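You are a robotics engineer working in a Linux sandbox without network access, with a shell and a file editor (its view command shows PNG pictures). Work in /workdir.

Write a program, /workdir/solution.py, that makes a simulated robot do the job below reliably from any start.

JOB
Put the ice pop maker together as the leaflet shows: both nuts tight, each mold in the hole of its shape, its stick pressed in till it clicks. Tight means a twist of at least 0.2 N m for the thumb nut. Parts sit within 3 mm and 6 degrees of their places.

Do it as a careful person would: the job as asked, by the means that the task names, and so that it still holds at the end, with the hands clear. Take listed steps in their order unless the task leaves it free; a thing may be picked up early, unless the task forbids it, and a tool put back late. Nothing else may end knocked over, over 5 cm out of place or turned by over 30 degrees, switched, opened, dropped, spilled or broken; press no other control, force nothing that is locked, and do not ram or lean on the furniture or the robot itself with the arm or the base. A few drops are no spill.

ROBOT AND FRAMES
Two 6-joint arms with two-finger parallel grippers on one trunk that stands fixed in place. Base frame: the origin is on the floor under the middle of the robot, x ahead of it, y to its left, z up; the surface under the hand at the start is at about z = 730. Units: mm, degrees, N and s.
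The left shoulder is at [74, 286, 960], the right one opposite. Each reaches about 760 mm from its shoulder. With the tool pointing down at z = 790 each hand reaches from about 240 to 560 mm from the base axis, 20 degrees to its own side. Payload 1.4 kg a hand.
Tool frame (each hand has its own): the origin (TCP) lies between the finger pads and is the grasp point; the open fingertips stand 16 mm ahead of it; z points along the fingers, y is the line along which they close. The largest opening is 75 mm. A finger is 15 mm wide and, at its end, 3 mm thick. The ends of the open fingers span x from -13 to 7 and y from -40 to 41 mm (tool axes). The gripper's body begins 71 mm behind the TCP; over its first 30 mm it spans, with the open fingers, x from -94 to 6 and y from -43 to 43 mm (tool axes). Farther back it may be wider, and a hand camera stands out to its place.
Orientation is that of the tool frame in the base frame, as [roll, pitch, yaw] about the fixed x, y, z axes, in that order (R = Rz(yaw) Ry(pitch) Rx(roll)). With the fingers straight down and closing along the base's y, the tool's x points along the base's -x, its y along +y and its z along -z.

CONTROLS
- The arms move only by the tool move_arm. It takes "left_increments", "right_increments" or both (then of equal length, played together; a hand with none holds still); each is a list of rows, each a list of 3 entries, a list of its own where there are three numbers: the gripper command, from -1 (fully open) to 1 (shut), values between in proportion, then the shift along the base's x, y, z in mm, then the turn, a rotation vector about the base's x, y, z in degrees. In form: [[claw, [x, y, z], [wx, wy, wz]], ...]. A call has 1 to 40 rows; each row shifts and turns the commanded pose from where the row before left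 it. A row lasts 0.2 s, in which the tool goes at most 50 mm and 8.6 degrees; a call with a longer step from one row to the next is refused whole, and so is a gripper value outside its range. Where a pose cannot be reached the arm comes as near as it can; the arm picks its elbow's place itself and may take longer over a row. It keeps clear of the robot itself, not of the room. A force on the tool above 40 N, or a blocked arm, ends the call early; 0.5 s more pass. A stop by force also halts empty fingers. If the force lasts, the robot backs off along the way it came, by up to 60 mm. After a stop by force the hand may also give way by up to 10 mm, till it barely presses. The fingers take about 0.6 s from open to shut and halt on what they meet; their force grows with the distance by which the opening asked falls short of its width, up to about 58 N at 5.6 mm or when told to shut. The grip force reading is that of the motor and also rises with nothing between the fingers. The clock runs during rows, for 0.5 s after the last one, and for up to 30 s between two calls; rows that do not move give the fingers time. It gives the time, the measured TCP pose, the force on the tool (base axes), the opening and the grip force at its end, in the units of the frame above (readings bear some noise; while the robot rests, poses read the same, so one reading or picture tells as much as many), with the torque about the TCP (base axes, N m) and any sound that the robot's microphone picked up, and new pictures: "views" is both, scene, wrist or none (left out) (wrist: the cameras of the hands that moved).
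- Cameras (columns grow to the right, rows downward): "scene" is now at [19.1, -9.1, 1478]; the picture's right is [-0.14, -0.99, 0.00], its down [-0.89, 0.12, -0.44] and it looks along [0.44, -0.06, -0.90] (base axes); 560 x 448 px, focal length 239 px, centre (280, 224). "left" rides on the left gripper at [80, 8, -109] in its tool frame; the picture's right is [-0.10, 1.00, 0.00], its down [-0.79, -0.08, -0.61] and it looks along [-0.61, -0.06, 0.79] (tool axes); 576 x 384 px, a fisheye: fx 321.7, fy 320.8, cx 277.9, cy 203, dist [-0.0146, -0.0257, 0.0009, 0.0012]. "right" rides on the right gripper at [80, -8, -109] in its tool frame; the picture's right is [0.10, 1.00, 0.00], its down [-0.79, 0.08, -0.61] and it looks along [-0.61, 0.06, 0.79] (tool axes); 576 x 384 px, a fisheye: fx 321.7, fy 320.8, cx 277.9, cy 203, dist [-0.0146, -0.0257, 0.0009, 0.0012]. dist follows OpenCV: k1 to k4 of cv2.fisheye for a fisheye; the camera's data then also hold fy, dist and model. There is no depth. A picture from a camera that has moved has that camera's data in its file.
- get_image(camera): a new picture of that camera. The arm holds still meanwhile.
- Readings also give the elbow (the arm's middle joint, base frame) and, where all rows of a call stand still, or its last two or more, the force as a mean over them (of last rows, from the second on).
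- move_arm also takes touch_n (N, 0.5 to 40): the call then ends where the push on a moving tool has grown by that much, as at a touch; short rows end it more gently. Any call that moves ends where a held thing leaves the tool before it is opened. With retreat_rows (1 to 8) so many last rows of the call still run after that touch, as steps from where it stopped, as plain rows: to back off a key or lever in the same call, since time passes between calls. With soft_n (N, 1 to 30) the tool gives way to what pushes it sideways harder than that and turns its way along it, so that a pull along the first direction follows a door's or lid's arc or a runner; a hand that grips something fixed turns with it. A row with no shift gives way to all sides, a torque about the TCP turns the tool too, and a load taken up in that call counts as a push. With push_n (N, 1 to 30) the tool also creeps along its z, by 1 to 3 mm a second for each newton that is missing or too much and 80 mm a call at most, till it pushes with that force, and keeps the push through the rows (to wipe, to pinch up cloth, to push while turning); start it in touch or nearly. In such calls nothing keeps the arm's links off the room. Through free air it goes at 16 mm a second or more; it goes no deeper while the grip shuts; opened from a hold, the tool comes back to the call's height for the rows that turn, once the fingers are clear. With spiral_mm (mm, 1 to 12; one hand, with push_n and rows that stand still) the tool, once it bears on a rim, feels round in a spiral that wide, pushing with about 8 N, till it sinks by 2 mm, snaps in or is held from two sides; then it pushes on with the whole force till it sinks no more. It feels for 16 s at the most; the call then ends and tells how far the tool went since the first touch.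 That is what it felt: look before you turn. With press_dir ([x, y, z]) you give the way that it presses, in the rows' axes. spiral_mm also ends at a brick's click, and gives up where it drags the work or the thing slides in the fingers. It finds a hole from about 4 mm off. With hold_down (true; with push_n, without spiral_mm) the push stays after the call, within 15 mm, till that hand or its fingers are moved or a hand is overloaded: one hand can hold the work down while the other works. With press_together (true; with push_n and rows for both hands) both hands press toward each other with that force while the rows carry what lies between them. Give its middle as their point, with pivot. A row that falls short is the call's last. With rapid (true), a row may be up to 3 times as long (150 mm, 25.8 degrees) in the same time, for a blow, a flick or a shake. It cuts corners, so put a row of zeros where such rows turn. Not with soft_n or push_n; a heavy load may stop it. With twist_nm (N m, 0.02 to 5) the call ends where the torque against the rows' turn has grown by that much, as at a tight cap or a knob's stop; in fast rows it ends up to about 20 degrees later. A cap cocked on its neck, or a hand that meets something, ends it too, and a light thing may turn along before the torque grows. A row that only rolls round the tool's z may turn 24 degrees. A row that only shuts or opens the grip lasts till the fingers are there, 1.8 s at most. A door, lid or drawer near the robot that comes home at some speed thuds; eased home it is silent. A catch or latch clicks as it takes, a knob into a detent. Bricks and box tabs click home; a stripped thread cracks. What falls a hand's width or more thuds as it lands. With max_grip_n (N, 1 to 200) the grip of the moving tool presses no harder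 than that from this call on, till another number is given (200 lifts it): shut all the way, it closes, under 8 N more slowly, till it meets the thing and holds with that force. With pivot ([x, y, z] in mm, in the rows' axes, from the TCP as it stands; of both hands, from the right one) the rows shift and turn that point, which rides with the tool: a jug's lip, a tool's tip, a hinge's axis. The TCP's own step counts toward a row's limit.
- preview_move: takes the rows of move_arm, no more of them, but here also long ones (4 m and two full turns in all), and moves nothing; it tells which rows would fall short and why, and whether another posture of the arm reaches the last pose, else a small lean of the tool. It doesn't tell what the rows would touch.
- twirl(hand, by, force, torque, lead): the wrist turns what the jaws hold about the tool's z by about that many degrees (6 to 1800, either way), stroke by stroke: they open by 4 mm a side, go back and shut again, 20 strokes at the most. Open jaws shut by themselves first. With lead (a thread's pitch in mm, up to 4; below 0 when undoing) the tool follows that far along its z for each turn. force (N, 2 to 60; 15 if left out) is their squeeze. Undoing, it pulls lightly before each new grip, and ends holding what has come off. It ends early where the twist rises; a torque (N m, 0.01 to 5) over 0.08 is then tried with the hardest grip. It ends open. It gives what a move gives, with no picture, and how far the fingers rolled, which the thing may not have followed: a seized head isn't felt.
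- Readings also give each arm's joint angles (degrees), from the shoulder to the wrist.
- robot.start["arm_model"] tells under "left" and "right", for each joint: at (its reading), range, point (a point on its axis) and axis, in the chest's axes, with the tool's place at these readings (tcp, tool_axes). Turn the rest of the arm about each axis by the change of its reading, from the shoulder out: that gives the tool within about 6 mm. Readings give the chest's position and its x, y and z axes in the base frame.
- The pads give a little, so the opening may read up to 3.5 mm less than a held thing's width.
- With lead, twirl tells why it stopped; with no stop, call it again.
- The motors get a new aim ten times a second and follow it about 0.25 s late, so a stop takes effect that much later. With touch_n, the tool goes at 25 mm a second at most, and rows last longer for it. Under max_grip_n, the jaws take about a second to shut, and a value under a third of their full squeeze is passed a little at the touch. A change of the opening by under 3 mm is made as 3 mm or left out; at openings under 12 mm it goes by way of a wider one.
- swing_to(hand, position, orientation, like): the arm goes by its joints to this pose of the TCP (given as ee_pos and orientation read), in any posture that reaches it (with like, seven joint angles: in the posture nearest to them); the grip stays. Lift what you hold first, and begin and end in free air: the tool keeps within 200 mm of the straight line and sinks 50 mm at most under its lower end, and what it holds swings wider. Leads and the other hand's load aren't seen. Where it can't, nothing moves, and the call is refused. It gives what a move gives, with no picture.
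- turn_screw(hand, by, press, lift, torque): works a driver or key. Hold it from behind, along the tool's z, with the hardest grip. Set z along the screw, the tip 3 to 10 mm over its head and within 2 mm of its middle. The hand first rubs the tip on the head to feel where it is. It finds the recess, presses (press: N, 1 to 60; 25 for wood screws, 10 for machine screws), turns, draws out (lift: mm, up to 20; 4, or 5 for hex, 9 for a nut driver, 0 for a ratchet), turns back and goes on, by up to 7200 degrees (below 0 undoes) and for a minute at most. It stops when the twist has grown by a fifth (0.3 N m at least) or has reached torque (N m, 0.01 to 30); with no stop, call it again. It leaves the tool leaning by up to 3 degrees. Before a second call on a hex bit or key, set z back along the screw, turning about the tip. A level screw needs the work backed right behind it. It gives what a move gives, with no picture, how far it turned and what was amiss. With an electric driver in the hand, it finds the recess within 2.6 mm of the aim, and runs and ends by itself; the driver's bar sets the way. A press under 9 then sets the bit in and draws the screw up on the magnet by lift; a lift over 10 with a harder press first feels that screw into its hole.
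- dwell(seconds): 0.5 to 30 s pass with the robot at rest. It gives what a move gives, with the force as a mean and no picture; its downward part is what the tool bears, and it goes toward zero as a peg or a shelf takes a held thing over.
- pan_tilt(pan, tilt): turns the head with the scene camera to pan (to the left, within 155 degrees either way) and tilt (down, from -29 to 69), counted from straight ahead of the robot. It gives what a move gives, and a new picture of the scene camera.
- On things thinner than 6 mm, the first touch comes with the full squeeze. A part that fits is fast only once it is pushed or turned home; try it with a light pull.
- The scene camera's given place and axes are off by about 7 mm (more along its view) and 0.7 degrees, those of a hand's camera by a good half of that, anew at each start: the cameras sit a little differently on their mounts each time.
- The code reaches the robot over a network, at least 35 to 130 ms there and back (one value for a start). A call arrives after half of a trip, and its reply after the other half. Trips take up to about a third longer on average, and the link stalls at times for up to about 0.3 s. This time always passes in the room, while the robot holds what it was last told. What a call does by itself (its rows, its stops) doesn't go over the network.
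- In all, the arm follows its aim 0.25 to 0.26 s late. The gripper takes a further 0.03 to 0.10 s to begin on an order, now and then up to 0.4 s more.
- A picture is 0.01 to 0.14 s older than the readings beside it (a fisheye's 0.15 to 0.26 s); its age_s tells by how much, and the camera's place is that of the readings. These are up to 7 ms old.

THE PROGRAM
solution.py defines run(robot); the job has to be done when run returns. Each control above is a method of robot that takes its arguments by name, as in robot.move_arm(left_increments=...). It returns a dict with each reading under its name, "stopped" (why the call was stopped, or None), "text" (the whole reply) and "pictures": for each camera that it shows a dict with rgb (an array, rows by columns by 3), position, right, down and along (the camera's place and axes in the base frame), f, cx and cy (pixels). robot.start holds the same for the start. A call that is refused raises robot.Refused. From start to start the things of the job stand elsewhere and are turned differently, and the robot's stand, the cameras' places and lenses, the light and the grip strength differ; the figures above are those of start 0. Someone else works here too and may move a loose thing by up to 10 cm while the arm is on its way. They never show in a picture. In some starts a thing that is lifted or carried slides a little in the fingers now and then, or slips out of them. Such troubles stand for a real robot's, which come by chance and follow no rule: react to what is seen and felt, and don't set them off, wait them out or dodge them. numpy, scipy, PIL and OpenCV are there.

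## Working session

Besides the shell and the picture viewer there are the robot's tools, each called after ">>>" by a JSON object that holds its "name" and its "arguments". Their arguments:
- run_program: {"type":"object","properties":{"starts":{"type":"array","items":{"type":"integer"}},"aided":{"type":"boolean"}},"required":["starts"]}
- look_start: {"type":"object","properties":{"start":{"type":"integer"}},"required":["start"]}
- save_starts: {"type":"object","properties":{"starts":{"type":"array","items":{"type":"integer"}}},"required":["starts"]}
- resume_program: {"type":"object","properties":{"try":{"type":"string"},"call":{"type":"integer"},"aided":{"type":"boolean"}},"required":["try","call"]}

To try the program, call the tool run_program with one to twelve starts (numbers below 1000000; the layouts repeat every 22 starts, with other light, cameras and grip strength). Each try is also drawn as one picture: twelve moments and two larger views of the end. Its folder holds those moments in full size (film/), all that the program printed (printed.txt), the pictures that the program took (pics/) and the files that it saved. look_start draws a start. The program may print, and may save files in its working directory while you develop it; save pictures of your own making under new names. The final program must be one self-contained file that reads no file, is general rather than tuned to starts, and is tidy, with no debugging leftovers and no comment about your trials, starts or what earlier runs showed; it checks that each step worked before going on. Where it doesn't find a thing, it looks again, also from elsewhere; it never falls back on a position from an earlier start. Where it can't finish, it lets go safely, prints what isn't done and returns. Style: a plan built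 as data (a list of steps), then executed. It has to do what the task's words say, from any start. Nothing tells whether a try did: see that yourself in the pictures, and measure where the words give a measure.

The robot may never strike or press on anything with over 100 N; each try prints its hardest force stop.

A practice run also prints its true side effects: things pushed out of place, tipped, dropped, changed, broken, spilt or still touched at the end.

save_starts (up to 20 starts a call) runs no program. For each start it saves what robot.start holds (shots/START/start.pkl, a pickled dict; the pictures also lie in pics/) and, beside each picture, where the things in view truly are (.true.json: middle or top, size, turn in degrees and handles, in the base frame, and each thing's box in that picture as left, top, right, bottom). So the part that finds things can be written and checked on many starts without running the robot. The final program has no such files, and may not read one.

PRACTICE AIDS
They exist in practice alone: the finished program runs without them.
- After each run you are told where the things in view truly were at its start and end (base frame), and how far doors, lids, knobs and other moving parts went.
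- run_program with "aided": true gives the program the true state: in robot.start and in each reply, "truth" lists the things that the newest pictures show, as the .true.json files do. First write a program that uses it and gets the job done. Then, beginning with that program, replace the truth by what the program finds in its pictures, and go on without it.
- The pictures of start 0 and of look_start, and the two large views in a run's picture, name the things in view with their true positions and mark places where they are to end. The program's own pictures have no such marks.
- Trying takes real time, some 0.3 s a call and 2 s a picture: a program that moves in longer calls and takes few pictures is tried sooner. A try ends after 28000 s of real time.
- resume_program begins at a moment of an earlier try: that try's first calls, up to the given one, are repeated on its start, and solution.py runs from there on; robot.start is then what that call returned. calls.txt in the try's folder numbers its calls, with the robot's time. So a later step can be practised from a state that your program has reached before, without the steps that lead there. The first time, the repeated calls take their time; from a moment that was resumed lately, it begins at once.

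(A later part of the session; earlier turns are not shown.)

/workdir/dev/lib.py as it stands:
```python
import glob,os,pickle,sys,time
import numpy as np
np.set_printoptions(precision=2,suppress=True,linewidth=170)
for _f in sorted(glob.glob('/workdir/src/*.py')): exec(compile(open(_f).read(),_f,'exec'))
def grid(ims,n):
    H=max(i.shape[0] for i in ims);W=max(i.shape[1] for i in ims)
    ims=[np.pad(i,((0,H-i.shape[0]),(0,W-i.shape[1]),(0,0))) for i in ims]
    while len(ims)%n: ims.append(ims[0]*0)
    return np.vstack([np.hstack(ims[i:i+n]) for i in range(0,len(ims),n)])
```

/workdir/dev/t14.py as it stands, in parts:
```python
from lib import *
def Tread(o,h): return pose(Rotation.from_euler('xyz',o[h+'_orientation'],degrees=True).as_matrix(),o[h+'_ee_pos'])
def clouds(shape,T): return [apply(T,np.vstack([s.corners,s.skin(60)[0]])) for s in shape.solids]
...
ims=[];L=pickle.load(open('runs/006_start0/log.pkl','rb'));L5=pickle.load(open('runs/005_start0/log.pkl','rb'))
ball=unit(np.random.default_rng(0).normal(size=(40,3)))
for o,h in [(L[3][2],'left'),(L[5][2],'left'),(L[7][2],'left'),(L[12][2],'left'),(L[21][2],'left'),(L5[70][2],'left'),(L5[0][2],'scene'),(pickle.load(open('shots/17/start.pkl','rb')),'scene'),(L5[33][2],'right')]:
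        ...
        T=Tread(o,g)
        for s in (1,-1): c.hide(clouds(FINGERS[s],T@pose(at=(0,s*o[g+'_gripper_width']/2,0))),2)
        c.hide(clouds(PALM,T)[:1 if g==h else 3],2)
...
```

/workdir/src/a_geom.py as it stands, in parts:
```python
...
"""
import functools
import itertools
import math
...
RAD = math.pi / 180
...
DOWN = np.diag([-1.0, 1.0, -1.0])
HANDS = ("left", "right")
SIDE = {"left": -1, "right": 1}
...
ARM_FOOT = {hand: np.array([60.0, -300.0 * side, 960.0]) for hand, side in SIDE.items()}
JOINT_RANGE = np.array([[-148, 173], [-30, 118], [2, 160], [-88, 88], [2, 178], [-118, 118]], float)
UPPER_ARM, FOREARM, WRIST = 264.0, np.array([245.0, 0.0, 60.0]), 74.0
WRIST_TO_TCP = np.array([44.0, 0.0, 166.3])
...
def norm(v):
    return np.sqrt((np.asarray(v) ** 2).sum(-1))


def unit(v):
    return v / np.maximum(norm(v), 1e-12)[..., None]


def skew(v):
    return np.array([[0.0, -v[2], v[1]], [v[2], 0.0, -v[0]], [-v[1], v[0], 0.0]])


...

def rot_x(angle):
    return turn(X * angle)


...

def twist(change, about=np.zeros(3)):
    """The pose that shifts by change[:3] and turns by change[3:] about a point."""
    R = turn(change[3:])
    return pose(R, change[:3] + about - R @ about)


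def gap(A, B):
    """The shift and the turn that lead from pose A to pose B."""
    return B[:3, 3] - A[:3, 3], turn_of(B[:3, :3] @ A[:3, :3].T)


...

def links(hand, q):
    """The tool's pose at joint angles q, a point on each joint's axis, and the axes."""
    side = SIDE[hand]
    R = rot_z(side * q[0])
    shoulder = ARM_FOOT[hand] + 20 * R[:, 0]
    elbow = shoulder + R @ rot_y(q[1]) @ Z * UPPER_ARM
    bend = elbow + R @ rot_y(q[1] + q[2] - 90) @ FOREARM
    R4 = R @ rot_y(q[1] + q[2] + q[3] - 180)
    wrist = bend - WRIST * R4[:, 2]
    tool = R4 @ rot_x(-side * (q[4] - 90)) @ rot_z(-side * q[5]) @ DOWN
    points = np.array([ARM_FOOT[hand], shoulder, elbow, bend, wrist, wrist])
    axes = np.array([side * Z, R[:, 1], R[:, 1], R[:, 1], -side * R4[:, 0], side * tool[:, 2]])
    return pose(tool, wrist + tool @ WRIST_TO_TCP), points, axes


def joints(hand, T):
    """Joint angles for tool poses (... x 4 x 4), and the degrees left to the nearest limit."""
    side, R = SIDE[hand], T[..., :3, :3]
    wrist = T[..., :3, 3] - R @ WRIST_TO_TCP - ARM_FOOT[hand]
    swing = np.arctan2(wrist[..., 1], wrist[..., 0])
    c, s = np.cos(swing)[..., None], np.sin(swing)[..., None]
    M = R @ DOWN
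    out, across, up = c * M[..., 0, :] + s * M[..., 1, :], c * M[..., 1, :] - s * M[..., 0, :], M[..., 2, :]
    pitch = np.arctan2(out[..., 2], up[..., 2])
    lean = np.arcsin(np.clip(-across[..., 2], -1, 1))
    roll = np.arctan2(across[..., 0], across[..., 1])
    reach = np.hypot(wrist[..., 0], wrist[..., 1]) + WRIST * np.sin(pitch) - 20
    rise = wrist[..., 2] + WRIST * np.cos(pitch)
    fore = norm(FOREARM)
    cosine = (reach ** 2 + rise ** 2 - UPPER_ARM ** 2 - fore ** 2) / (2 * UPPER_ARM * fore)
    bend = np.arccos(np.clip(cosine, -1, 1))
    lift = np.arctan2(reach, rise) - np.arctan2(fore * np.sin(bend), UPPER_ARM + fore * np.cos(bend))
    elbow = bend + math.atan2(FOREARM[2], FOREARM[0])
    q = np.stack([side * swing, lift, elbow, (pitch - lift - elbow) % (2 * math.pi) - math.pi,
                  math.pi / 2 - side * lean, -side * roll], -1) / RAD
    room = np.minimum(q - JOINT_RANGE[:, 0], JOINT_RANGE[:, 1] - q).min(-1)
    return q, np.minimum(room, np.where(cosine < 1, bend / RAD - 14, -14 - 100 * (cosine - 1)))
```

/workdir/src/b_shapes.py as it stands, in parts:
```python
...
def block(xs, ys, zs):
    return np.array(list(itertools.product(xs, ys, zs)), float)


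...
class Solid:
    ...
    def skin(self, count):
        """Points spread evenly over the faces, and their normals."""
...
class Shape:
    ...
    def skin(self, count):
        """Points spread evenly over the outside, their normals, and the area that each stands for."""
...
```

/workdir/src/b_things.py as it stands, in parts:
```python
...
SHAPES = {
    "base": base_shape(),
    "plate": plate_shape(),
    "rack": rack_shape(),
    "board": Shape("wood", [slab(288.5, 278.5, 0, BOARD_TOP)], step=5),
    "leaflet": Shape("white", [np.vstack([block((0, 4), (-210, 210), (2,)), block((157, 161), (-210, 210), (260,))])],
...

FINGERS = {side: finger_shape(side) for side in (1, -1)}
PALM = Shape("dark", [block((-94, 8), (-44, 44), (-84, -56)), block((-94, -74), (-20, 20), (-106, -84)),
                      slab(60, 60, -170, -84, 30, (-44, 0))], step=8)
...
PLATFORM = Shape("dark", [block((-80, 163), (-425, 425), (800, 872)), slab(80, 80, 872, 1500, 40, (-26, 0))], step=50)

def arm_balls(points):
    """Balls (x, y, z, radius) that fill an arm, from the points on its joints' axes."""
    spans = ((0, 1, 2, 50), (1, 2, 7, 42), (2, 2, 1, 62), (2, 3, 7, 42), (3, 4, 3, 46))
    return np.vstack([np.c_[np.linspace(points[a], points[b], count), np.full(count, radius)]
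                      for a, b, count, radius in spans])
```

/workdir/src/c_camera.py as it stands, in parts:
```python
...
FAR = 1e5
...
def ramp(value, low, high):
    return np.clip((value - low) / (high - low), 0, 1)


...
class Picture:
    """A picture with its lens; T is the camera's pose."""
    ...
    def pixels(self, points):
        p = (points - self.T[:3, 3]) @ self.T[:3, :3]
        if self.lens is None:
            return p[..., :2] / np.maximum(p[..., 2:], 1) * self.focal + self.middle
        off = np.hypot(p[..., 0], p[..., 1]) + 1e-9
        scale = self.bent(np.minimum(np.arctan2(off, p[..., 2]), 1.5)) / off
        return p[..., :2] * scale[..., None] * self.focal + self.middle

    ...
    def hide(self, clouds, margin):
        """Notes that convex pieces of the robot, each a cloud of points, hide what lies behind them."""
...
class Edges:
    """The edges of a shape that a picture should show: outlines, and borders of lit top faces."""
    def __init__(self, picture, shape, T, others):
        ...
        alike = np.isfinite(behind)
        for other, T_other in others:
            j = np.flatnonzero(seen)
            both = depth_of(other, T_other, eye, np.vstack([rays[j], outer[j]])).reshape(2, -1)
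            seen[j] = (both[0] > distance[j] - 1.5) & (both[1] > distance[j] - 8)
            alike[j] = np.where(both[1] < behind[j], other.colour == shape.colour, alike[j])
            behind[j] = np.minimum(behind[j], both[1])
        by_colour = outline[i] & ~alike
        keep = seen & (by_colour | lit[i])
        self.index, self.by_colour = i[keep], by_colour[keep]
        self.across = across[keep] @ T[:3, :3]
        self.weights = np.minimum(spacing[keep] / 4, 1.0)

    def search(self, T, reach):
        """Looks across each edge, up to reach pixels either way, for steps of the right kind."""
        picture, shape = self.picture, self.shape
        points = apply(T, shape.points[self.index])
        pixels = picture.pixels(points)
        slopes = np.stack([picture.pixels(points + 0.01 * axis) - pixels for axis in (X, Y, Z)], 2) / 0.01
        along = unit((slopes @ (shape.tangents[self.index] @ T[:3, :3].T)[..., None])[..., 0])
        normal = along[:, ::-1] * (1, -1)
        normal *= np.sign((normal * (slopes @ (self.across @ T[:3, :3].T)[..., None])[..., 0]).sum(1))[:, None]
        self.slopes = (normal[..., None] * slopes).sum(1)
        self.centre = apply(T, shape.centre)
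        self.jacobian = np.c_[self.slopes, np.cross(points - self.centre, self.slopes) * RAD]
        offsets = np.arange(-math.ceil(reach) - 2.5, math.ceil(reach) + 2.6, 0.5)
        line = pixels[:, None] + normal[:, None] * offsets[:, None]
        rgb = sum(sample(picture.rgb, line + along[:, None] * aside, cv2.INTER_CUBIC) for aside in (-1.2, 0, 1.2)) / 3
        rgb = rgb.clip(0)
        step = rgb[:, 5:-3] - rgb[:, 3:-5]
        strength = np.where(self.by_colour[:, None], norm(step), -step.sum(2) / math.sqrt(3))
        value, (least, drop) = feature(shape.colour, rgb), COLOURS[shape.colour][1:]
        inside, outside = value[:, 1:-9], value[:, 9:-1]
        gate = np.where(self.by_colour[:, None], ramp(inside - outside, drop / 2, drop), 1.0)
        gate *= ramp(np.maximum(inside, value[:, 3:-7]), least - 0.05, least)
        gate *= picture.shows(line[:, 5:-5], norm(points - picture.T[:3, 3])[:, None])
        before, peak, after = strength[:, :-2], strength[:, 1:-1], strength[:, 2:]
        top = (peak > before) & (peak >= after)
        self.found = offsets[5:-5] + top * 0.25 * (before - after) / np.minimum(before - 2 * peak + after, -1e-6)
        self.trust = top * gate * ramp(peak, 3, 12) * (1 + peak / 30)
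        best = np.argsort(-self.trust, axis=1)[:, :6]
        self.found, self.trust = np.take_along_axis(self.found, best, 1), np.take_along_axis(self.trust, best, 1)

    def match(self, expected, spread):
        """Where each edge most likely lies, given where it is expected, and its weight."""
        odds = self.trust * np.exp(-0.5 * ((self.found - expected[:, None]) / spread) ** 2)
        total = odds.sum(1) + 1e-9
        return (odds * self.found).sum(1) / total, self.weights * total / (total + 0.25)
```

View /workdir/v/a.png

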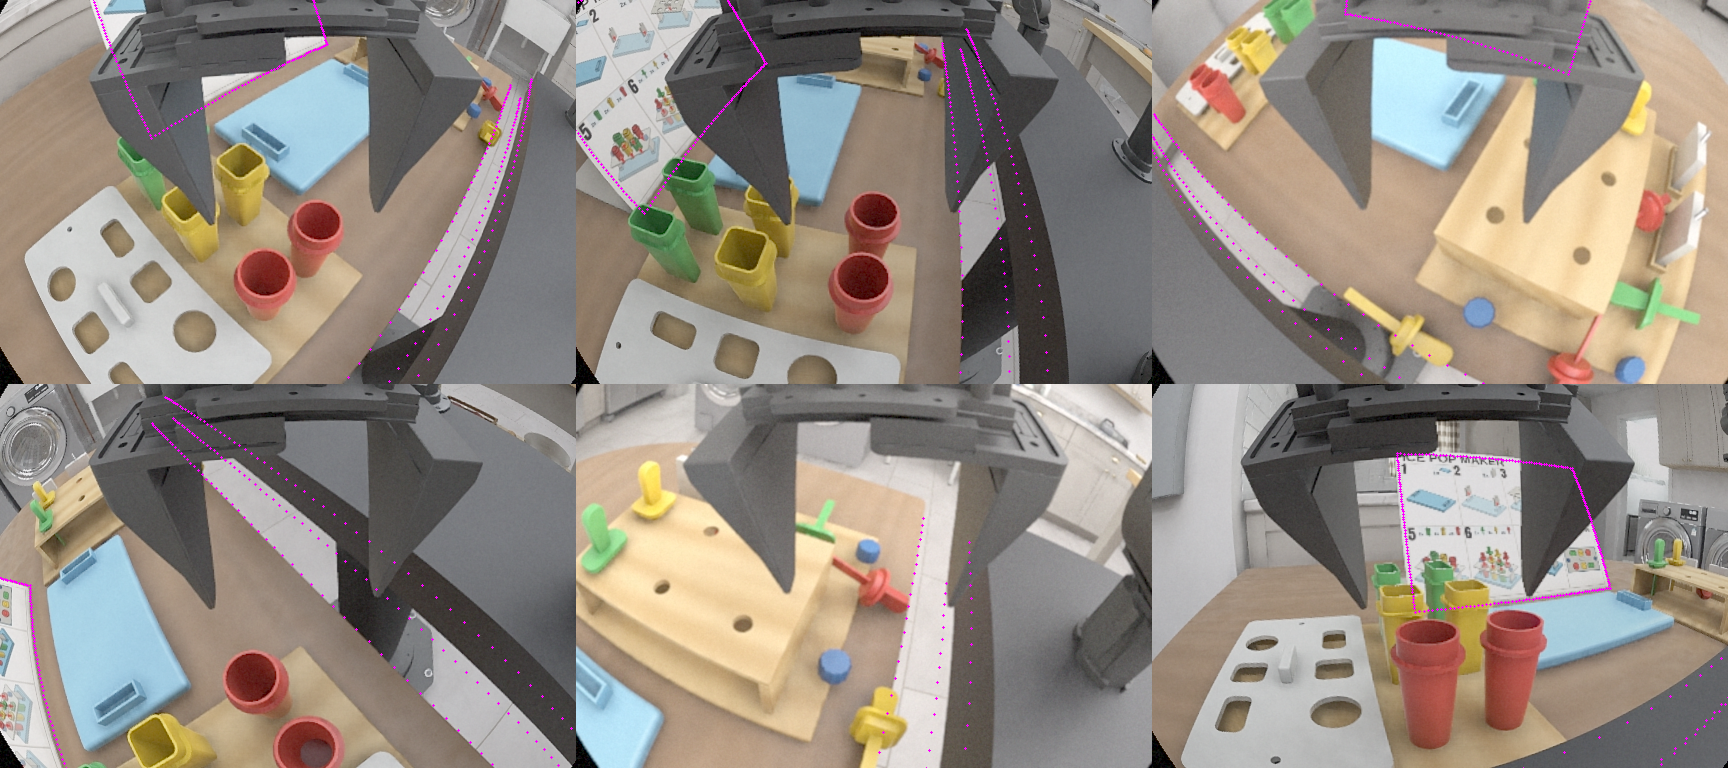

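```bash
cd /workdir; python3 - <<'E'
s=open('dev/t14.py').read()
s=s.replace("ball=unit","""for LL in (L,L5):
    for i in range(1,len(LL)):
        for k,v in LL[i-1][2].items():
            if k!='pictures': LL[i][2].setdefault(k,v)
ball=unit""")
open('dev/t14.py','w').write(s)
E
python3 dev/t14.py
```

```text
(no output)
```

View /workdir/v/a.png

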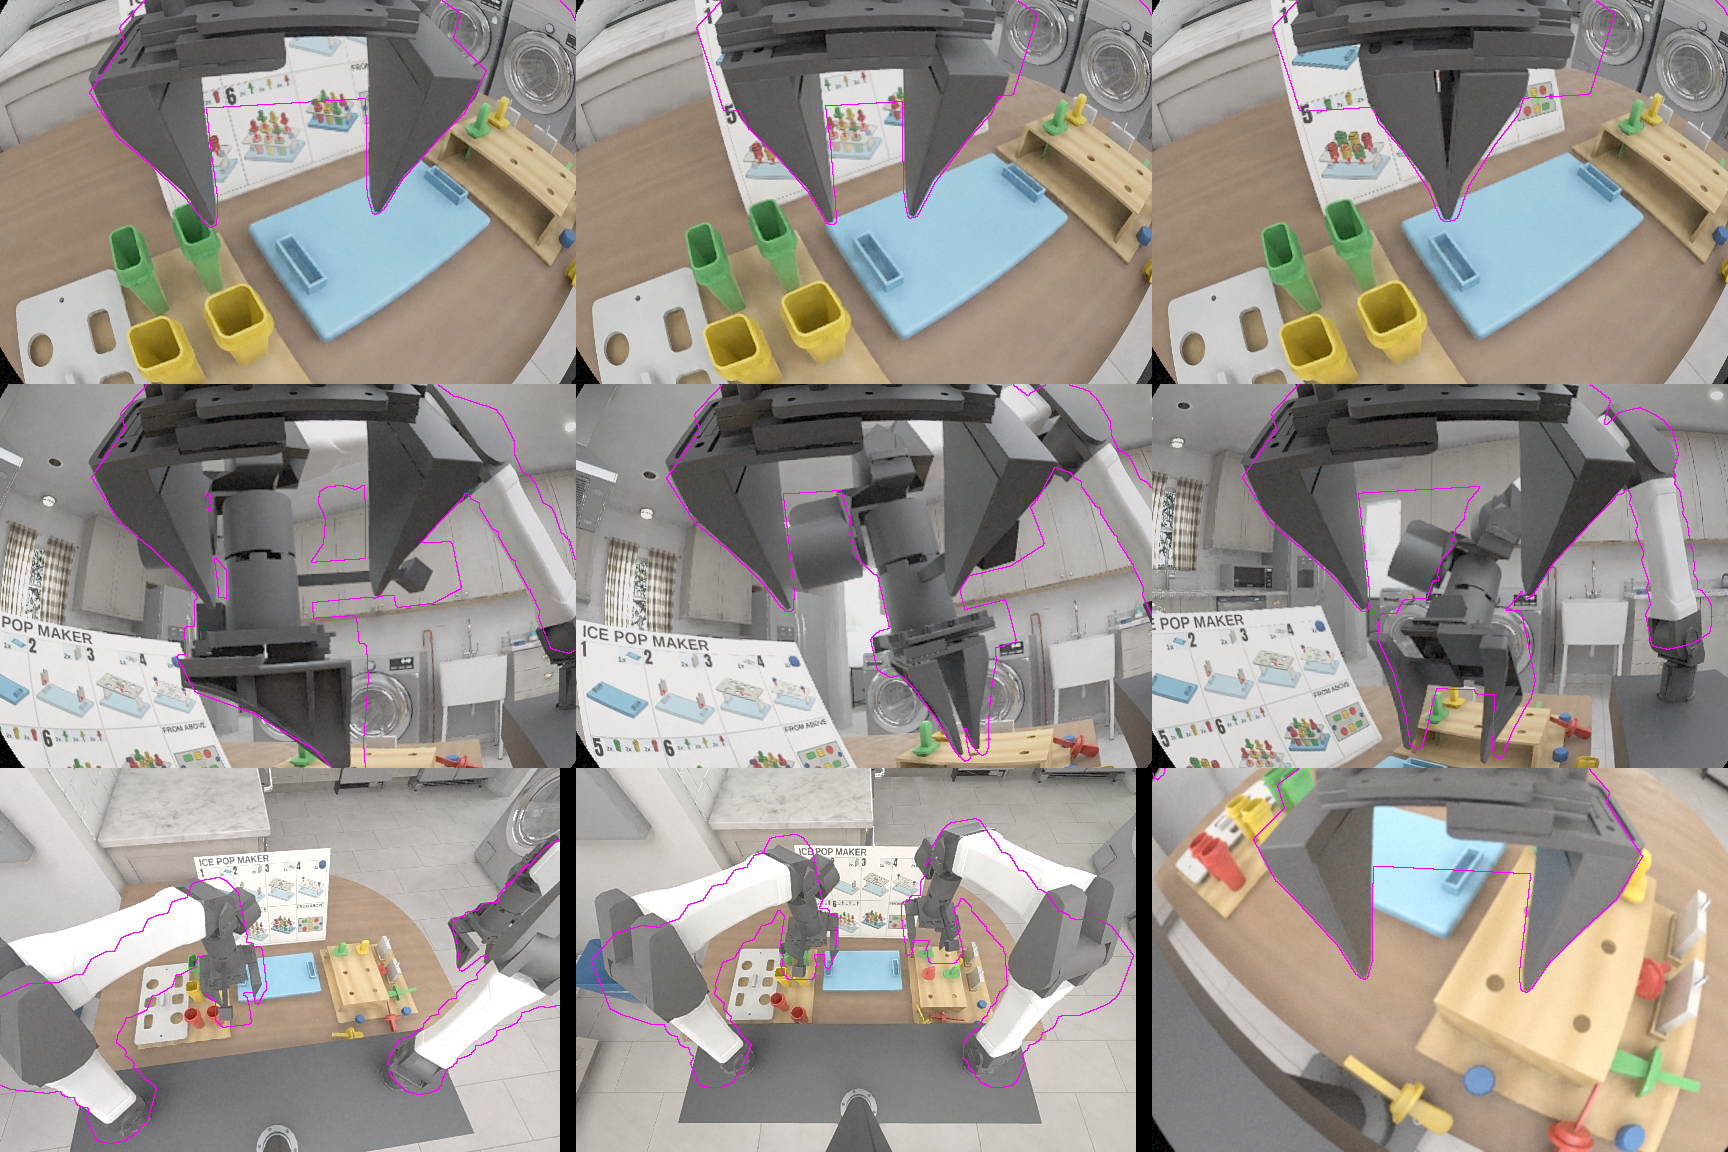

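```bash
cd /workdir; python3 - <<'E'
s=open('src/a_geom.py').read()
a=s.index('def rot_x(angle)');b=s.index('def twist(')
s=s[:a]+'''def rot(axis, degrees):
    """Turns about a unit axis, for one angle or an array of them."""
    a, K = np.asarray(degrees, float)[..., None, None] * RAD, skew(axis)
    return np.eye(3) + np.sin(a) * K + (1 - np.cos(a)) * (K @ K)


def pose(R=np.eye(3), at=(0, 0, 0)):
    T = np.zeros(np.broadcast_shapes(np.shape(R)[:-2], np.shape(at)[:-1]) + (4, 4))
    T[..., :3, :3], T[..., :3, 3], T[..., 3, 3] = R, at, 1
    return T


def invert(T):
    R = np.swapaxes(T[..., :3, :3], -1, -2)
    return pose(R, -(R @ T[..., :3, 3:])[..., 0])


def apply(T, points):
    """Points (3, or n x 3) as moved by a pose, or by each of an array of poses."""
    points = np.asarray(points, float)
    if points.ndim == 1:
        return T[..., :3, :3] @ points + T[..., :3, 3]
    return points @ np.swapaxes(T[..., :3, :3], -1, -2) + T[..., None, :3, 3]


def shifted(T, by):
    return pose(T[..., :3, :3], T[..., :3, 3] + by)


'''+s[b:]
a=s.index('def links(');b=s.index('def joints(')
s=s[:a]+'''def links(hand, q):
    """At joint angles q (... x 6): the tool's pose, a point on each joint's axis, and the axes."""
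    side = SIDE[hand]
    swing, lift, elbow, bend, lean, roll = np.moveaxis(q, -1, 0)
    R1 = rot(Z, side * swing)
    R4 = R1 @ rot(Y, lift + elbow + bend - 180)
    tool = R4 @ rot(X, -side * (lean - 90)) @ rot(Z, -side * roll) @ DOWN
    steps = [ARM_FOOT[hand] + 0 * R1[..., 0], 20 * R1[..., 0], UPPER_ARM * (R1 @ rot(Y, lift))[..., 2],
             R1 @ rot(Y, lift + elbow - 90) @ FOREARM, -WRIST * R4[..., 2], 0 * R1[..., 0]]
    points = np.cumsum(np.stack(steps, -2), -2)
    axes = np.stack([side * R1[..., 2], *[R1[..., 1]] * 3, -side * R4[..., 0], side * tool[..., 2]], -2)
    return pose(tool, points[..., 5, :] + tool @ WRIST_TO_TCP), points, axes


'''+s[b:]
s=s.replace('''def gap(A, B):''','''def carried(change_about, about):
    """The matrix that restates a small shift and turn about one point as one about another."""
    return np.block([[np.eye(3), skew(change_about - about) * RAD], [np.zeros((3, 3)), np.eye(3)]])


def in_axes(R):
    return np.kron(np.eye(2), R)


def gap(A, B):''')
open('src/a_geom.py','w').write(s)
s=open('src/b_things.py').read()
a=s.index('def arm_balls')
s=s[:a]+'''def arm_balls(hand, q):
    """The centres of balls that fill an arm, each of radius ARM_BALL."""
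    _, points, axes = links(hand, q)
    foot, shoulder, elbow, bend, wrist, _ = np.moveaxis(points, -2, 0)
    along = unit(bend - elbow)
    knuckle = elbow + 58 * np.cross(along, axes[..., 1, :]) + 14 * along
    spans = ((foot - 60 * Z, shoulder, 2), (shoulder, elbow, 8), (elbow, knuckle, 2), (knuckle, bend, 8),
             (bend, wrist, 3), (wrist, wrist + 45 * SIDE[hand] * axes[..., 4, :], 2))
    return np.concatenate([np.linspace(a, b, count, axis=-2) for a, b, count in spans], -2)
'''
s=s.replace('''FINGERS = {''','''ARM_BALL = 44.0
FINGERS = {''')
s=s.replace("block((-94, 8), (-44, 44), (-84, -56))","block((-94, 6), (-44, 44), (-84, -58))")
open('src/b_things.py','w').write(s)
E
cat > src/d_world.py <<'E'
# ------------------------------------------------------------------ the estimate of arms and things

LEVEL = np.array([1, 1, 0, 0, 0, 1.0])
BALL = unit(block((-1, 0, 1), (-1, 0, 1), (-1, 0, 1))[np.arange(27) != 13])


def read_pose(reply, hand):
    R = Rotation.from_euler("xyz", reply[hand + "_orientation"], degrees=True).as_matrix()
    return pose(R, reply[hand + "_ee_pos"])


@functools.lru_cache(maxsize=None)
def clouds(shape):
    return [np.vstack([solid.corners, solid.skin(60)[0]]) for solid in shape.solids]


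class Arm:
    """An arm's readings, and the errors that lie between them and the truth."""

    FOOT, ZERO, MOUNT, FLEX, PLAY, DRIFT = (slice(6 * k, 6 * k + 6) for k in range(6))
    TYPICAL = np.r_[np.zeros(18), 0, 0.04, 0.03, 0.28, 0.35, 0, 0.135, 0.17, 0.17, 0.14, 0.18, 0.05, np.zeros(6)]
    SPREAD = np.r_[9, 9, 9, 0.7, 0.7, 0.7, 1, 1.2, 1.2, 3, 3, 3, 3, 3, 3, 0.4, 0.4, 0.4,
                   0, 0.015, 0.02, 0.12, 0.2, 0, 0.04, 0.08, 0.08, 0.06, 0.06, 0.04, 0.04, 0.03, 0.04, 0.07, 0.07, 0.07]
    MASSES = np.array([1.4, 1.0, 0.45, 0.4, 0.7])

    def __init__(self, hand, first, reply):
        self.hand, self.slot = hand, np.arange(first, first + 36)
        self.errors = self.TYPICAL.copy()
        self.q, self.slack, self.load = joints(hand, read_pose(reply, hand))[0], np.zeros(6), None
        self.read(reply)

    def read(self, reply):
        """Takes a reply's readings; returns how far the joints went."""
        self.reading, self.opening = read_pose(reply, self.hand), reply[self.hand + "_gripper_width"]
        travel = joints(self.hand, self.reading)[0] - self.q
        self.q, self.slack = self.q + travel, np.clip(self.slack + travel / 0.135, -1, 1)
        return norm(travel)

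    def strains(self, q, slack):
        """The torque of gravity on each joint, and the side of its play at which the joint rests."""
        T, points, axes = links(self.hand, q)
        centres = np.vstack([(points[1:5] + points[2:]) / 2, apply(T, (-40, 0, -90))])
        weights = np.triu(np.tile(self.MASSES, (6, 1)), -1) * 9.81e-3
        arms = weights @ centres - weights.sum(1)[:, None] * points
        torques = axes[:, 1] * arms[:, 0] - axes[:, 0] * arms[:, 1]
        side = np.tanh(torques / 0.1)
        return torques, side - (1 - abs(side)) * slack

    def bias(self, q, slack):
        torques, side = self.strains(q, slack)
        e = self.errors
        return e[self.ZERO] + e[self.DRIFT] + e[self.FLEX] * torques + e[self.PLAY] * side

    @property
    def foot(self):
        return twist(self.errors[self.FOOT], ARM_FOOT[self.hand])

    def true(self, q, slack):
        return self.foot @ links(self.hand, q + self.bias(q, slack))[0]

    @property
    def T(self):
        return self.true(self.q, self.slack)

    def solve(self, T):
        """The joint readings, near enough for planning, at which the tool is truly at T, and their room."""
        q, room = joints(self.hand, invert(self.foot) @ T)
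        q = q - self.errors[self.ZERO]
        return q, np.minimum(room, np.minimum(q - JOINT_RANGE[:, 0], JOINT_RANGE[:, 1] - q).min(-1))

    def reading_for(self, T):
        """What the arm will read when its tool has gone from here to the true pose T."""
        true = joints(self.hand, invert(self.foot) @ T)[0]
        way = true - self.q - self.bias(self.q, self.slack)
        slack = np.clip(self.slack + way / 0.06, -1, 1)
        return links(self.hand, true - self.bias(self.q + way, slack))[0]

    def jacobian(self, about):
        """How the errors shift and turn the tool, about a point."""
        _, points, axes = links(self.hand, self.q + self.errors[self.ZERO])
        each = np.c_[np.cross(axes, about - points) * RAD, axes].T
        torques, side = self.strains(self.q, self.slack)
        return np.hstack([carried(ARM_FOOT[self.hand], about), each, np.zeros((6, 6)), each * torques, each * side, each])

    def fingers(self):
        return [(FINGERS[side], self.T @ pose(at=Y * side * self.opening / 2)) for side in (1, -1)]


class Body:
    """A thing at pose T. While a hand holds it, grip is its pose in the tool's frame."""

    def __init__(self, kind, slot):
        self.kind, self.shape, self.slot = kind, SHAPES[kind], slot
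        self.T, self.arm, self.grip = np.eye(4), None, None
        self.support = self.evidence = 0.0

    @property
    def centre(self):
        return apply(self.T, self.shape.centre)


class World:
    """Arms, scene camera and things, with the covariance of their errors (a Kalman filter)."""

    CAMERA = np.arange(72, 78)

    def __init__(self, reply):
        self.arms = {hand: Arm(hand, 36 * k, reply) for k, hand in enumerate(HANDS)}
        self.scene, self.bodies = np.zeros(6), []
        self.P = np.diag(np.r_[Arm.SPREAD, Arm.SPREAD, 5, 5, 8, 0.7, 0.7, 0.7] ** 2)

    def read(self, reply):
        for arm in self.arms.values():
            kept, i = math.exp(-arm.read(reply) / 20), arm.slot[Arm.DRIFT]
            arm.errors[Arm.DRIFT] *= kept
            self.P[i] *= kept
            self.P[:, i] *= kept
            self.P[i, i] += (1 - kept ** 2) * Arm.SPREAD[Arm.DRIFT] ** 2
        self.refresh()

    def refresh(self):
        for body in self.bodies:
            if body.arm:
                body.T = body.arm.T @ body.grip

    def all(self, kind):
        return [body for body in self.bodies if kind in body.kind]

    def one(self, kind):
        return next(iter(self.all(kind)), None)

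    def add(self, kind, T, spread):
        body = Body(kind, len(self.P) + np.arange(6))
        self.P = np.pad(self.P, (0, 6))
        self.bodies.append(body)
        self.put(body, T, spread)
        return body

    def put(self, body, T, spread, arm=None, axes=np.eye(3), about=None):
        """Starts a thing's estimate anew, at rest or in an arm's hand."""
        if body.arm and body.arm.load is body:
            body.arm.load = None
        body.T, body.arm = T, arm
        if arm:
            body.grip, arm.load = invert(arm.T) @ T, body
        self.P[body.slot] = self.P[:, body.slot] = 0
        self.loosen([body], spread, axes, about)

    def loosen(self, bodies, spread, axes=np.eye(3), about=None):
        """Allows that things may have shifted and turned together by about that much."""
        G = np.zeros((len(self.P), 6))
        for body in bodies:
            lever = carried(bodies[0].centre if about is None else about, body.centre)
            G[body.slot] = in_axes(body.T[:3, :3].T) @ lever @ in_axes(axes) * spread
        self.P += G @ G.T

    def jacobian(self, body, about):
        """How the errors shift and turn a thing, about a point."""
        H = np.zeros((6, len(self.P)))
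        H[:, body.slot] = carried(body.centre, about) @ in_axes(body.T[:3, :3])
        if body.arm:
            H[:, body.arm.slot] = body.arm.jacobian(about)
        return H

    def camera_jacobian(self, picture, about, moving=True):
        H, arm = np.zeros((6, len(self.P))), self.arms.get(picture.name)
        if arm and moving:
            H[:, arm.slot] = arm.jacobian(about)
        slot = arm.slot[Arm.MOUNT] if arm else self.CAMERA
        H[:, slot] = carried(picture.T[:3, 3], about) @ in_axes(picture.T[:3, :3])
        return H

    def correct(self, change):
        for arm in self.arms.values():
            arm.errors += change[arm.slot]
        self.scene += change[self.CAMERA]
        for body in self.bodies:
            own = twist(change[body.slot], body.shape.centre)
            body.T = body.T @ own
            if body.arm:
                body.grip = body.grip @ own
        self.refresh()

    def learn(self, H, surprise, noise):
        """Takes in that H times the errors is known to be surprise, give or take noise."""
        gain = np.linalg.solve(H @ self.P @ H.T + np.diag(np.square(noise)), H @ self.P).T
        self.correct(gain @ surprise)
        self.P -= gain @ H @ self.P

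    def picture(self, name, data):
        """A picture just taken, with the robot's own parts in it marked."""
        picture = Picture(name, data)
        if name in self.arms:
            arm = self.arms[name]
            picture.q, picture.slack, picture.mount = arm.q, arm.slack, invert(arm.reading) @ picture.told
        self.aim(picture)
        self.mask(picture)
        return picture

    def aim(self, picture):
        arm = self.arms.get(picture.name)
        if arm:
            picture.T = arm.true(picture.q, picture.slack) @ picture.mount @ twist(arm.errors[Arm.MOUNT])
        else:
            picture.T = picture.told @ twist(self.scene)

    def mask(self, picture):
        picture.cover[:] = FAR
        for arm in self.arms.values():
            own = arm.hand == picture.name
            pieces = arm.fingers() + [(PALM, arm.T), (CAMERA, arm.T)][:1 if own else 2]
            picture.hide([apply(T, cloud) for shape, T in pieces for cloud in clouds(shape)], 2 if own else 3)
            if not own:
                balls = apply(arm.foot, arm_balls(arm.hand, arm.q + arm.errors[Arm.ZERO]))
                picture.hide([centre + BALL * ARM_BALL for centre in balls], 3)
        picture.hide(clouds(PLATFORM)[:1] if picture.name == "scene" else [], 2)

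    def sights(self, pictures, bodies, current, with_fingers):
        """For each thing in each picture: the thing, its edges, its pose, and how the errors move it there."""
        for picture in pictures:
            self.aim(picture)
            for body in bodies:
                others = [(other.shape, other.T) for other in self.bodies if other is not body]
                edges = Edges(picture, body.shape, body.T, others)
                if edges.weights.sum() > 4:
                    H = self.jacobian(body, body.centre)
                    yield body, edges, body.T, H - self.camera_jacobian(picture, body.centre) * current
            if with_fingers and picture.name in self.arms:
                for shape, T in self.arms[picture.name].fingers():
                    bare = copy.copy(picture)
                    bare.cover = np.full_like(picture.cover, FAR)
                    edges = Edges(bare, shape, T, [])
                    edges.keep(edges.by_colour & (shape.points[edges.index, 2] > -25))
                    yield None, edges, T, -self.camera_jacobian(picture, apply(T, shape.centre), moving=False)

    def fit(self, pictures, bodies=None, current=True, with_fingers=False):
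        """Refines the estimate by the edges in pictures; those that are not current leave the arms alone."""
        bodies = [body for body in self.bodies if body.kind != "leaflet"] if bodies is None else bodies
        total, limit, absent = np.zeros(len(self.P)), 40.0, []
        for body in bodies:
            body.support = body.evidence = 0.0
        for _ in range(6):
            sights = [sight for sight in self.sights(pictures, bodies, current, with_fingers) if sight[0] not in absent]
            if not sights:
                self.correct(-total)
                return
            H = np.vstack([np.vstack([sight[3], np.zeros(len(self.P))]) for sight in sights])
            own = [0.12, 0.12, 0.12, 0.12, 0.12, 0.12, 0.2] if current else [0.6, 0.6, 0.6, 0.3, 0.3, 0.3, 0.2]
            S = H @ self.P @ H.T + np.diag(np.tile(own, len(sights)) ** 2)
            blocks = [slice(7 * k, 7 * k + 7) for k in range(len(sights))]
            for (_, edges, T, _), k in zip(sights, blocks):
                edges.search(T, S[k, k], limit)
            pull, strength, supports = anneal([sight[1] for sight in sights], blocks, S, H @ total)
            change = self.P @ H.T @ pull - total
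            self.correct(change)
            total += change
            moved = max(abs(sight[1].jacobian @ (H[k] @ change)).max() for sight, k in zip(sights, blocks))
            for body in set(sight[0] for sight in sights) - {None}:
                mine = np.array([each for sight, each in zip(sights, supports) if sight[0] is body])
                body.support, body.evidence = mine[:, 0].sum() / mine[:, 1].sum(), mine[:, 1].sum()
            doubted = [body for body in bodies if body not in absent and body.evidence and body.support < 0.3]
            if limit < 40:
                absent += doubted
            if moved < 1.5 and not doubted:
                break
            limit = float(np.clip(moved, 3, limit / 2))
        self.P -= self.P @ H.T @ np.linalg.solve(np.eye(len(S)) + strength @ S, strength) @ H @ self.P
        self.P = (self.P + self.P.T) / 2
        for picture in pictures:
            self.aim(picture)


def anneal(all_edges, blocks, S, already):
    """Matches edges ever more strictly. S is the covariance of their shifts, already what was applied."""
    shift, strength, drive = np.zeros(len(S)), np.zeros_like(S), np.zeros(len(S))
    for share in np.linspace(0, 1, 9):
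        supports = []
        for edges, k in zip(all_edges, blocks):
            J, spread = edges.jacobian, (0.55 * edges.reach) ** (1 - share) * 0.7 ** share
            found, weights = edges.match(J @ shift[k], spread)
            supports.append((weights.sum(), edges.weights.sum()))
            weights = weights * ramp(weights.sum() / edges.weights.sum(), 0.15, 0.5) / spread ** 2
            strength[k, k] = J.T @ (J * weights[:, None])
            drive[k] = J.T @ (weights * found) + strength[k, k] @ already[k]
        pull = np.linalg.solve(np.eye(len(S)) + strength @ S, drive)
        shift = S @ pull - already
    return pull, strength, supports
E
python3 - <<'E'
s=open('/workdir/src/c_camera.py').read()
s=s.replace('''        keep = seen & (by_colour | lit[i])
        self.index, self.by_colour = i[keep], by_colour[keep]
        self.across = across[keep] @ T[:3, :3]
        self.weights = np.minimum(spacing[keep] / 4, 1.0)

    def search(self, T, reach):
        """Looks across each edge, up to reach pixels either way, for steps of the right kind."""
''','''        self.index, self.by_colour = i, by_colour
        self.across, self.weights = across @ T[:3, :3], np.minimum(spacing / 4, 1.0)
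        self.keep(seen & (by_colour | lit[i]))

    def keep(self, which):
        self.index, self.by_colour = self.index[which], self.by_colour[which]
        self.across, self.weights = self.across[which], self.weights[which]

    def search(self, T, covariance, limit):
        """Looks across each edge for steps of the right kind, as far as the pose is in doubt."""
''')
s=s.replace('''        self.slopes = (normal[..., None] * slopes).sum(1)
        self.centre = apply(T, shape.centre)
        self.jacobian = np.c_[self.slopes, np.cross(points - self.centre, self.slopes) * RAD]
        offsets = np.arange(-math.ceil(reach) - 2.5, math.ceil(reach) + 2.6, 0.5)
''','''        slopes = (normal[..., None] * slopes).sum(1)
        J = self.jacobian = np.c_[slopes, np.cross(points - apply(T, shape.centre), slopes) * RAD, self.by_colour]
        self.reach = math.ceil(np.clip(2.2 * np.sqrt(np.percentile((J @ covariance * J).sum(1), 90)), 3, limit))
        offsets = np.arange(-self.reach - 2.5, self.reach + 2.6, 0.5)
''')
open('/workdir/src/c_camera.py','w').write(s)
s=open('/workdir/src/a_geom.py').read()
s=s.replace('import functools\n','import copy\nimport functools\n')
open('/workdir/src/a_geom.py','w').write(s)
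E
cat > dev/vw.py <<'E'
from lib import *
def overlay(w,c,sc=1.5,crop=None,names=True):
    im=cv2.resize(c.rgb[...,::-1].astype(np.uint8),None,fx=sc,fy=sc,interpolation=cv2.INTER_CUBIC)
    for b in w.bodies:
        e=Edges(c,b.shape,b.T,[(o.shape,o.T) for o in w.bodies if o is not b])
        for u,k in zip((c.pixels(apply(b.T,b.shape.points[e.index]))+.5)*sc-.5,e.by_colour): cv2.circle(im,tuple((u*16).astype(int).tolist()),14,(255,0,255) if k else (0,0,0),-1,cv2.LINE_AA,4)
    if crop is not None: im=im[int(crop[1]*sc):int(crop[3]*sc),int(crop[0]*sc):int(crop[2]*sc)]
    return im[::-1,::-1].copy() if c.name!='scene' else im
def oldlog(run):
    L=pickle.load(open(f'/workdir/runs/{run}/log.pkl','rb'))
    for i in range(1,len(L)):
        for k,v in L[i-1][2].items():
            if k!='pictures': L[i][2].setdefault(k,v)
    return [l[2] for l in L]
def brief(b): return f'{b.kind} {b.centre.round(1)} z{b.T[:3,2].round(2)} x{b.T[:3,0].round(2)} sup {b.support:.2f}/{b.evidence:.0f}'
E
cat > dev/t15.py <<'E'
from vw import *
L=oldlog('005_start0');w=World(L[0])
d,lay,Ts=pickle.load(open('dev/ba2.pkl','rb'))
N=dict(b='base',p='plate',r='rack',l='board',mr='round mold',ms='square mold',mf='flat mold',s='stand',n='nut',kr='round stick',ks='square stick',kf='flat stick')
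for n,T,f in lay:
    if n=='r': T=pose(at=(389.8,-369.8,730))
    if n=='l': T=pose(at=(389.7,244.4,730))
    w.add(N[n],T,np.array([2,2,.3,.1,.1,1]) if not f else np.array([2,2,2,3,3,3]))
ims=[]
for i,o in enumerate(L[:57]):
    w.read(o)
    for h,p in o.get('pictures',{}).items():
        if i==0 and h!='scene': continue
        t=time.time();c=w.picture(h,p);T0=c.T.copy();w.fit([c],with_fingers=i in(1,2,29,30))
        dd=apply(c.T,Z*250)-apply(T0,Z*250)
        print(i,h,f'{time.time()-t:.2f}s',dd.round(1),gap(T0,c.T)[1].round(2),' '.join(f'{b.support*10:.0f}' if b.evidence else '-' for b in w.bodies))
        if i in (0,1,2,29,30,31): ims.append(overlay(w,c,1)[:384])
for a in w.arms.values(): print(a.errors.reshape(6,6))
for b in w.bodies: print(brief(b))
cv2.imwrite('v/a.png',grid(ims,3))
E
python3 dev/t15.py
```

```text
0 scene 0.19s [  6.1  -3.7 -14.4] [-0.6   0.19  0.1 ] 9 9 9 9 8 8 - 8 - - 9 9 9 9 9 9 7 7 8 9
3 scene 0.10s [ 0.1  0.  -0.2] [-0. -0. -0.] 9 9 9 9 8 8 9 7 8 9 9 9 9 8 9 9 8 7 9 9
4 left 0.11s [6.  0.6 9.7] [-3.4  -1.28  4.46] - 9 - 9 - - - - - 8 - - - - - - - - - -
5 left 0.13s [-0.6  4.7 -1.5] [ 0.78 -0.26  0.29] 9 9 8 9 8 8 8 8 8 8 - - - - - - - - 7 -
6 left 0.15s [ 0.2 -0.6 -0.3] [ 0.33 -0.36 -0.18] 9 9 9 9 8 9 8 9 7 8 5 6 9 - 9 9 - 7 7 9
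7 left 0.04s [0.  0.6 0.1] [-0.03 -0.01  0.06] - 9 - 5 - 7 8 7 7 8 - - - - - - - - - -
8 left 0.14s [ 1.1  1.2 -0.3] [ 0.09  0.07 -0.04] 9 9 8 9 8 7 6 8 9 - - 4 7 6 - 9 - 8 7 -
9 left 0.05s [ 0.3 -0.9  0.5] [-0.03  0.01 -0.01] 9 - 9 9 8 - 6 - - - 8 - - - - 7 - 8 7 -
10 left 0.04s [0.  0.7 0.2] [ 0.18  0.01 -0.01] - 9 - - - 8 - 8 - 9 - - - - - - - - - -
11 left 0.06s [ 0.2 -0.   0.1] [-0.04 -0.07 -0.02] 9 9 8 9 8 9 9 - 9 - 4 5 8 7 - - - - - -
12 left 0.06s [-0.4 -0.1 -0.2] [0.04 0.08 0.01] 9 9 - 7 8 8 8 8 8 7 - - - - - - - - - -
13 left 0.08s [ 0.4 -0.   0. ] [ 0.12 -0.09  0.  ] 8 9 8 8 - - 5 - 9 8 5 5 7 6 - 8 - 8 7 -
14 left 0.05s [ 0.4 -0.6 -0.3] [-0.01 -0.05 -0.02] 9 8 - 7 8 8 9 8 7 7 - - - - - - - - - -
15 left 0.11s [-0.4 -1.3 -0.6] [-0.07  0.   -0.19] 9 9 9 7 8 - 9 8 8 8 - - - 9 - - - - - -
16 left 0.06s [ 0.  -0.1  0. ] [ 0.03  0.   -0.01] 8 9 - 4 - 8 8 8 9 8 - - - - - - - - - -
17 left 0.07s [ 0.3 -0.4  0.1] [-0.05 -0.05  0.03] 8 9 8 9 8 7 7 8 - 7 - - - - 9 9 - 8 8 -
18 left 0.24s [-0.3 -0.  -0.4] [ 0.08  0.02 -0.06] 8 9 8 9 8 - 7 8 8 8 5 3 7 6 - 8 - 8 7 -
19 left 0.05s [ 0.3  0.  -0.2] [ 0.02  0.02 -0.02] - 9 - 6 8 9 9 9 9 8 - - - - - - - - - -
20 left 0.05s [-0.   0.3 -0.1] [-0.    0.03  0.03] 9 - 9 9 - - - - 9 - - - - - - 9 - 8 7 -
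21 left 0.20s [0.1 0.1 0.3] [-0.03 -0.01  0.04] 9 9 8 9 9 8 8 7 9 7 - 2 7 8 - - - - - -
22 left 0.06s [-0.3  0.6 -0.5] [0.1  0.07 0.05] 9 9 - 8 8 8 7 8 7 7 - - - - - - - - - -
23 left 0.07s [-0.2  0.   0.1] [-0.02  0.03 -0.03] 8 9 9 9 8 7 8 8 8 7 - - - - 7 9 - 8 8 -
24 left 0.05s [ 0.3  0.5 -0.2] [ 0.1  -0.04 -0.06] 9 9 9 8 - - 9 9 8 8 - - - - - - - - - -
25 left 0.06s [-0.5  0.1 -0.4] [ 0.09  0.07 -0.08] 9 9 9 9 - - 8 9 8 8 - - - 8 - - - - - -
26 left 0.06s [-0.1  0.2 -0.1] [ 0.02  0.04 -0.07] 9 - 9 9 9 - 9 - - - - 5 8 8 - 9 - - 8 -
29 right 0.30s [  1.   -1.  -12.1] [-2.41  2.84  1.11] 8 7 9 8 6 6 6 6 7 1 - - 8 8 - - - - - -
30 right 0.15s [ 0.4 -6.6  1.4] [-0.82 -0.03  0.05] 9 9 7 8 8 - 8 8 7 7 - - - 8 - - - - - -
31 right 0.06s [ 0.2  0.4 -1.2] [-0.02  0.12  0.09] 9 8 - 7 8 - 8 7 7 7 - - - - - - - - - -
32 right 0.10s [-1.6  1.7  0.9] [-0.04 -0.13  0.04] 9 - 8 - - - - - - - 8 8 8 8 8 8 8 8 - 8
33 right 0.16s [ 0.7  1.  -0.1] [ 0.16 -0.03 -0.27] 9 8 8 9 7 8 6 7 7 7 8 8 8 - 8 9 8 9 8 8
34 right 0.05s [-0.1  0.6 -0.2] [0.09 0.01 0.02] 9 - 9 - - - - - - - 8 8 9 8 - - 7 - - 7
35 right 0.08s [0.2 1.  0. ] [ 0.16 -0.03  0.07] 9 - 8 - - - - - - - 9 9 8 8 - - 7 - - 8
36 right 0.05s [0.1 0.3 0.4] [ 0.03 -0.06 -0.  ] 6 - 8 8 - - - - 7 - 8 9 8 8 - - 7 - - -
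37 right 0.08s [-0.4  0.6 -0.7] [0.13 0.07 0.03] - - 8 - - - - - - - 8 9 9 - 6 - 8 - - 7
38 right 0.06s [-0.1  0.6 -0.7] [0.11 0.04 0.07] 9 - 8 - - - - - - - 6 4 9 7 7 8 - 8 7 8
39 right 0.05s [ 0.6  0.  -0.1] [ 0.03 -0.16  0.09] 9 5 8 8 9 9 7 7 - - - - - - - - - - 8 -
40 right 0.06s [-0.7  0.4  0. ] [0.01 0.15 0.01] 9 - 9 - - - - - - - - 9 8 9 8 8 - 8 8 7
41 right 0.06s [ 0.3 -0.3  0.1] [-0.06 -0.04  0.02] 9 - 8 9 - - 9 - 7 - - - - - 8 8 - 8 8 8
42 right 0.13s [1.1 0.7 0.7] [ 0.03 -0.2   0.03] 9 7 9 9 - - 9 - 9 9 9 9 8 - - 8 7 6 8 8
43 right 0.07s [0.4 0.1 0.2] [ 0.06 -0.03 -0.02] 9 8 9 8 - - 7 7 7 8 - - 8 8 - - - - - -
44 right 0.04s [-0.3 -0.5 -0.3] [ 0.04  0.04 -0.13] 8 - 8 - - - - - - - 7 8 8 9 - - - - - -
45 right 0.06s [ 0.7 -0.3  0.4] [-0.06 -0.09  0.02] 9 - 8 - - - - - - - 8 9 8 8 9 7 8 8 7 8
46 right 0.05s [-0.5  0.   0. ] [ 0.02  0.06 -0.02] 9 - 7 - - - - - - - - - 7 8 8 8 - 8 8 -
47 right 0.05s [-0.3 -0.3  0. ] [-0.07  0.03  0.06] 9 - 8 7 - - 8 - 8 8 - 5 8 8 - - - - - -
48 right 0.12s [-0.2 -0.4 -0.7] [-0.1   0.05  0.06] 9 9 8 7 - - 8 7 8 8 - 5 7 7 - - - - - -
49 right 0.05s [-0.3  0.2 -0. ] [0.03 0.06 0.01] 8 - 9 - - - - - - - 8 - 9 8 8 9 - 8 - 7
50 right 0.05s [ 0.5  0.3 -0.2] [ 0.08 -0.07  0.04] 9 - 8 - - - - - - - - 8 8 8 7 7 - 8 8 7
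51 right 0.10s [0.5 0.2 0.2] [ 0.   -0.08 -0.05] 9 8 8 8 7 6 6 7 6 8 8 8 8 8 - 7 7 9 7 9
52 right 0.04s [ 0.1 -0.2  0. ] [ 0.03 -0.03 -0.06] 9 - 8 - - - - - - - 8 8 8 8 - - - - - -
53 right 0.04s [-1.1 -0.3 -0.6] [ 0.04  0.16 -0.12] - - 8 - - - - - - - 9 8 - - 7 - 7 8 - 8
54 right 0.05s [ 0.2  0.3 -0.2] [ 0.03 -0.01  0.02] - - 8 - - - - - - - 8 8 9 - 6 - 8 9 - 8
[[ 1.65  2.36 -1.97  0.   -1.04  0.32]
 [-0.66  0.12 -0.02  0.21 -2.57  4.04]
 [-0.56  0.65 -3.19 -0.24 -0.14 -0.04]
 [ 0.    0.04  0.03  0.19  0.43  0.  ]
 [ 0.13  0.17  0.17  0.1   0.11  0.04]
 [-0.    0.    0.    0.   -0.   -0.  ]]
[[18.65  4.64 -4.47 -0.44 -0.47  0.22]
 [ 0.44 -0.74  0.19  4.23  2.19 -1.55]
 [-2.21  0.18 -4.62 -0.01  0.17  0.21]
 [ 0.    0.06  0.02  0.32  0.59  0.  ]
 [ 0.16  0.17  0.17  0.14  0.11  0.05]
 [ 0.    0.    0.   -0.   -0.    0.  ]]
base [439.8 -65.2 747.8] z[0. 0. 1.] x[ 0. -1.  0.] sup 0.00/0
plate [389.8 309.4 761.3] z[ 0. -0.  1.] x[ 1.  0. -0.] sup 0.00/0
rack [ 389.9 -369.8  765.8] z[0. 0. 1.] x[ 1.  0. -0.] sup 0.82/152
board [389.9 244.2 733.6] z[ 0. -0.  1.] x[ 1. -0. -0.] sup 0.00/0
round mold [299.9 137.7 782.7] z[0. 0. 1.] x[ 1. -0. -0.] sup 0.00/0
round mold [299.9 199.6 782.6] z[-0.  0.  1.] x[ 1. -0.  0.] sup 0.00/0
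square mold [390.  137.7 782.5] z[-0.  0.  1.] x[ 1. -0.  0.] sup 0.00/0
square mold [389.8 199.6 782.5] z[0. 0. 1.] x[ 1. -0. -0.] sup 0.00/0
flat mold [479.8 137.7 782.5] z[-0. -0.  1.] x[ 1. -0.  0.] sup 0.00/0
flat mold [479.8 199.7 782.3] z[0. 0. 1.] x[ 1.  0. -0.] sup 0.00/0
stand [ 390.  -449.9  781.8] z[0. 0. 1.] x[-0. -1.  0.] sup 0.83/69
stand [ 484.8 -449.9  781.7] z[-0.  0.  1.] x[-0. -1.  0.] sup 0.85/62
square stick [ 465.1 -354.9  800. ] z[-0.01  0.    1.  ] x[-0. -1.  0.] sup 0.85/79
flat stick [ 465.  -279.9  799.8] z[-0. -0.  1.] x[ 0. -1. -0.] sup 0.00/0
nut [ 252.4 -459.9  748.2] z[ 0.04 -0.05  1.  ] x[ 1.   -0.   -0.04] sup 0.65/33
nut [ 246.2 -302.7  748.7] z[ 0.07 -0.02  1.  ] x[ 1.   -0.03 -0.07] sup 0.00/0
round stick [ 396.8 -407.7  762.5] z[ 0.74 -0.61 -0.28] x[-0.23  0.17 -0.96] sup 0.76/53
round stick [ 243.6 -397.5  761.6] z[-0.89 -0.1  -0.44] x[ 0.44 -0.01 -0.9 ] sup 0.85/22
square stick [ 200.1 -248.8  753.5] z[-0.07 -0.95 -0.32] x[ 1.   -0.06 -0.02] sup 0.00/0
flat stick [ 317.1 -458.   755.9] z[-0.01  0.98 -0.21] x[-1.   -0.02 -0.02] sup 0.76/120
```

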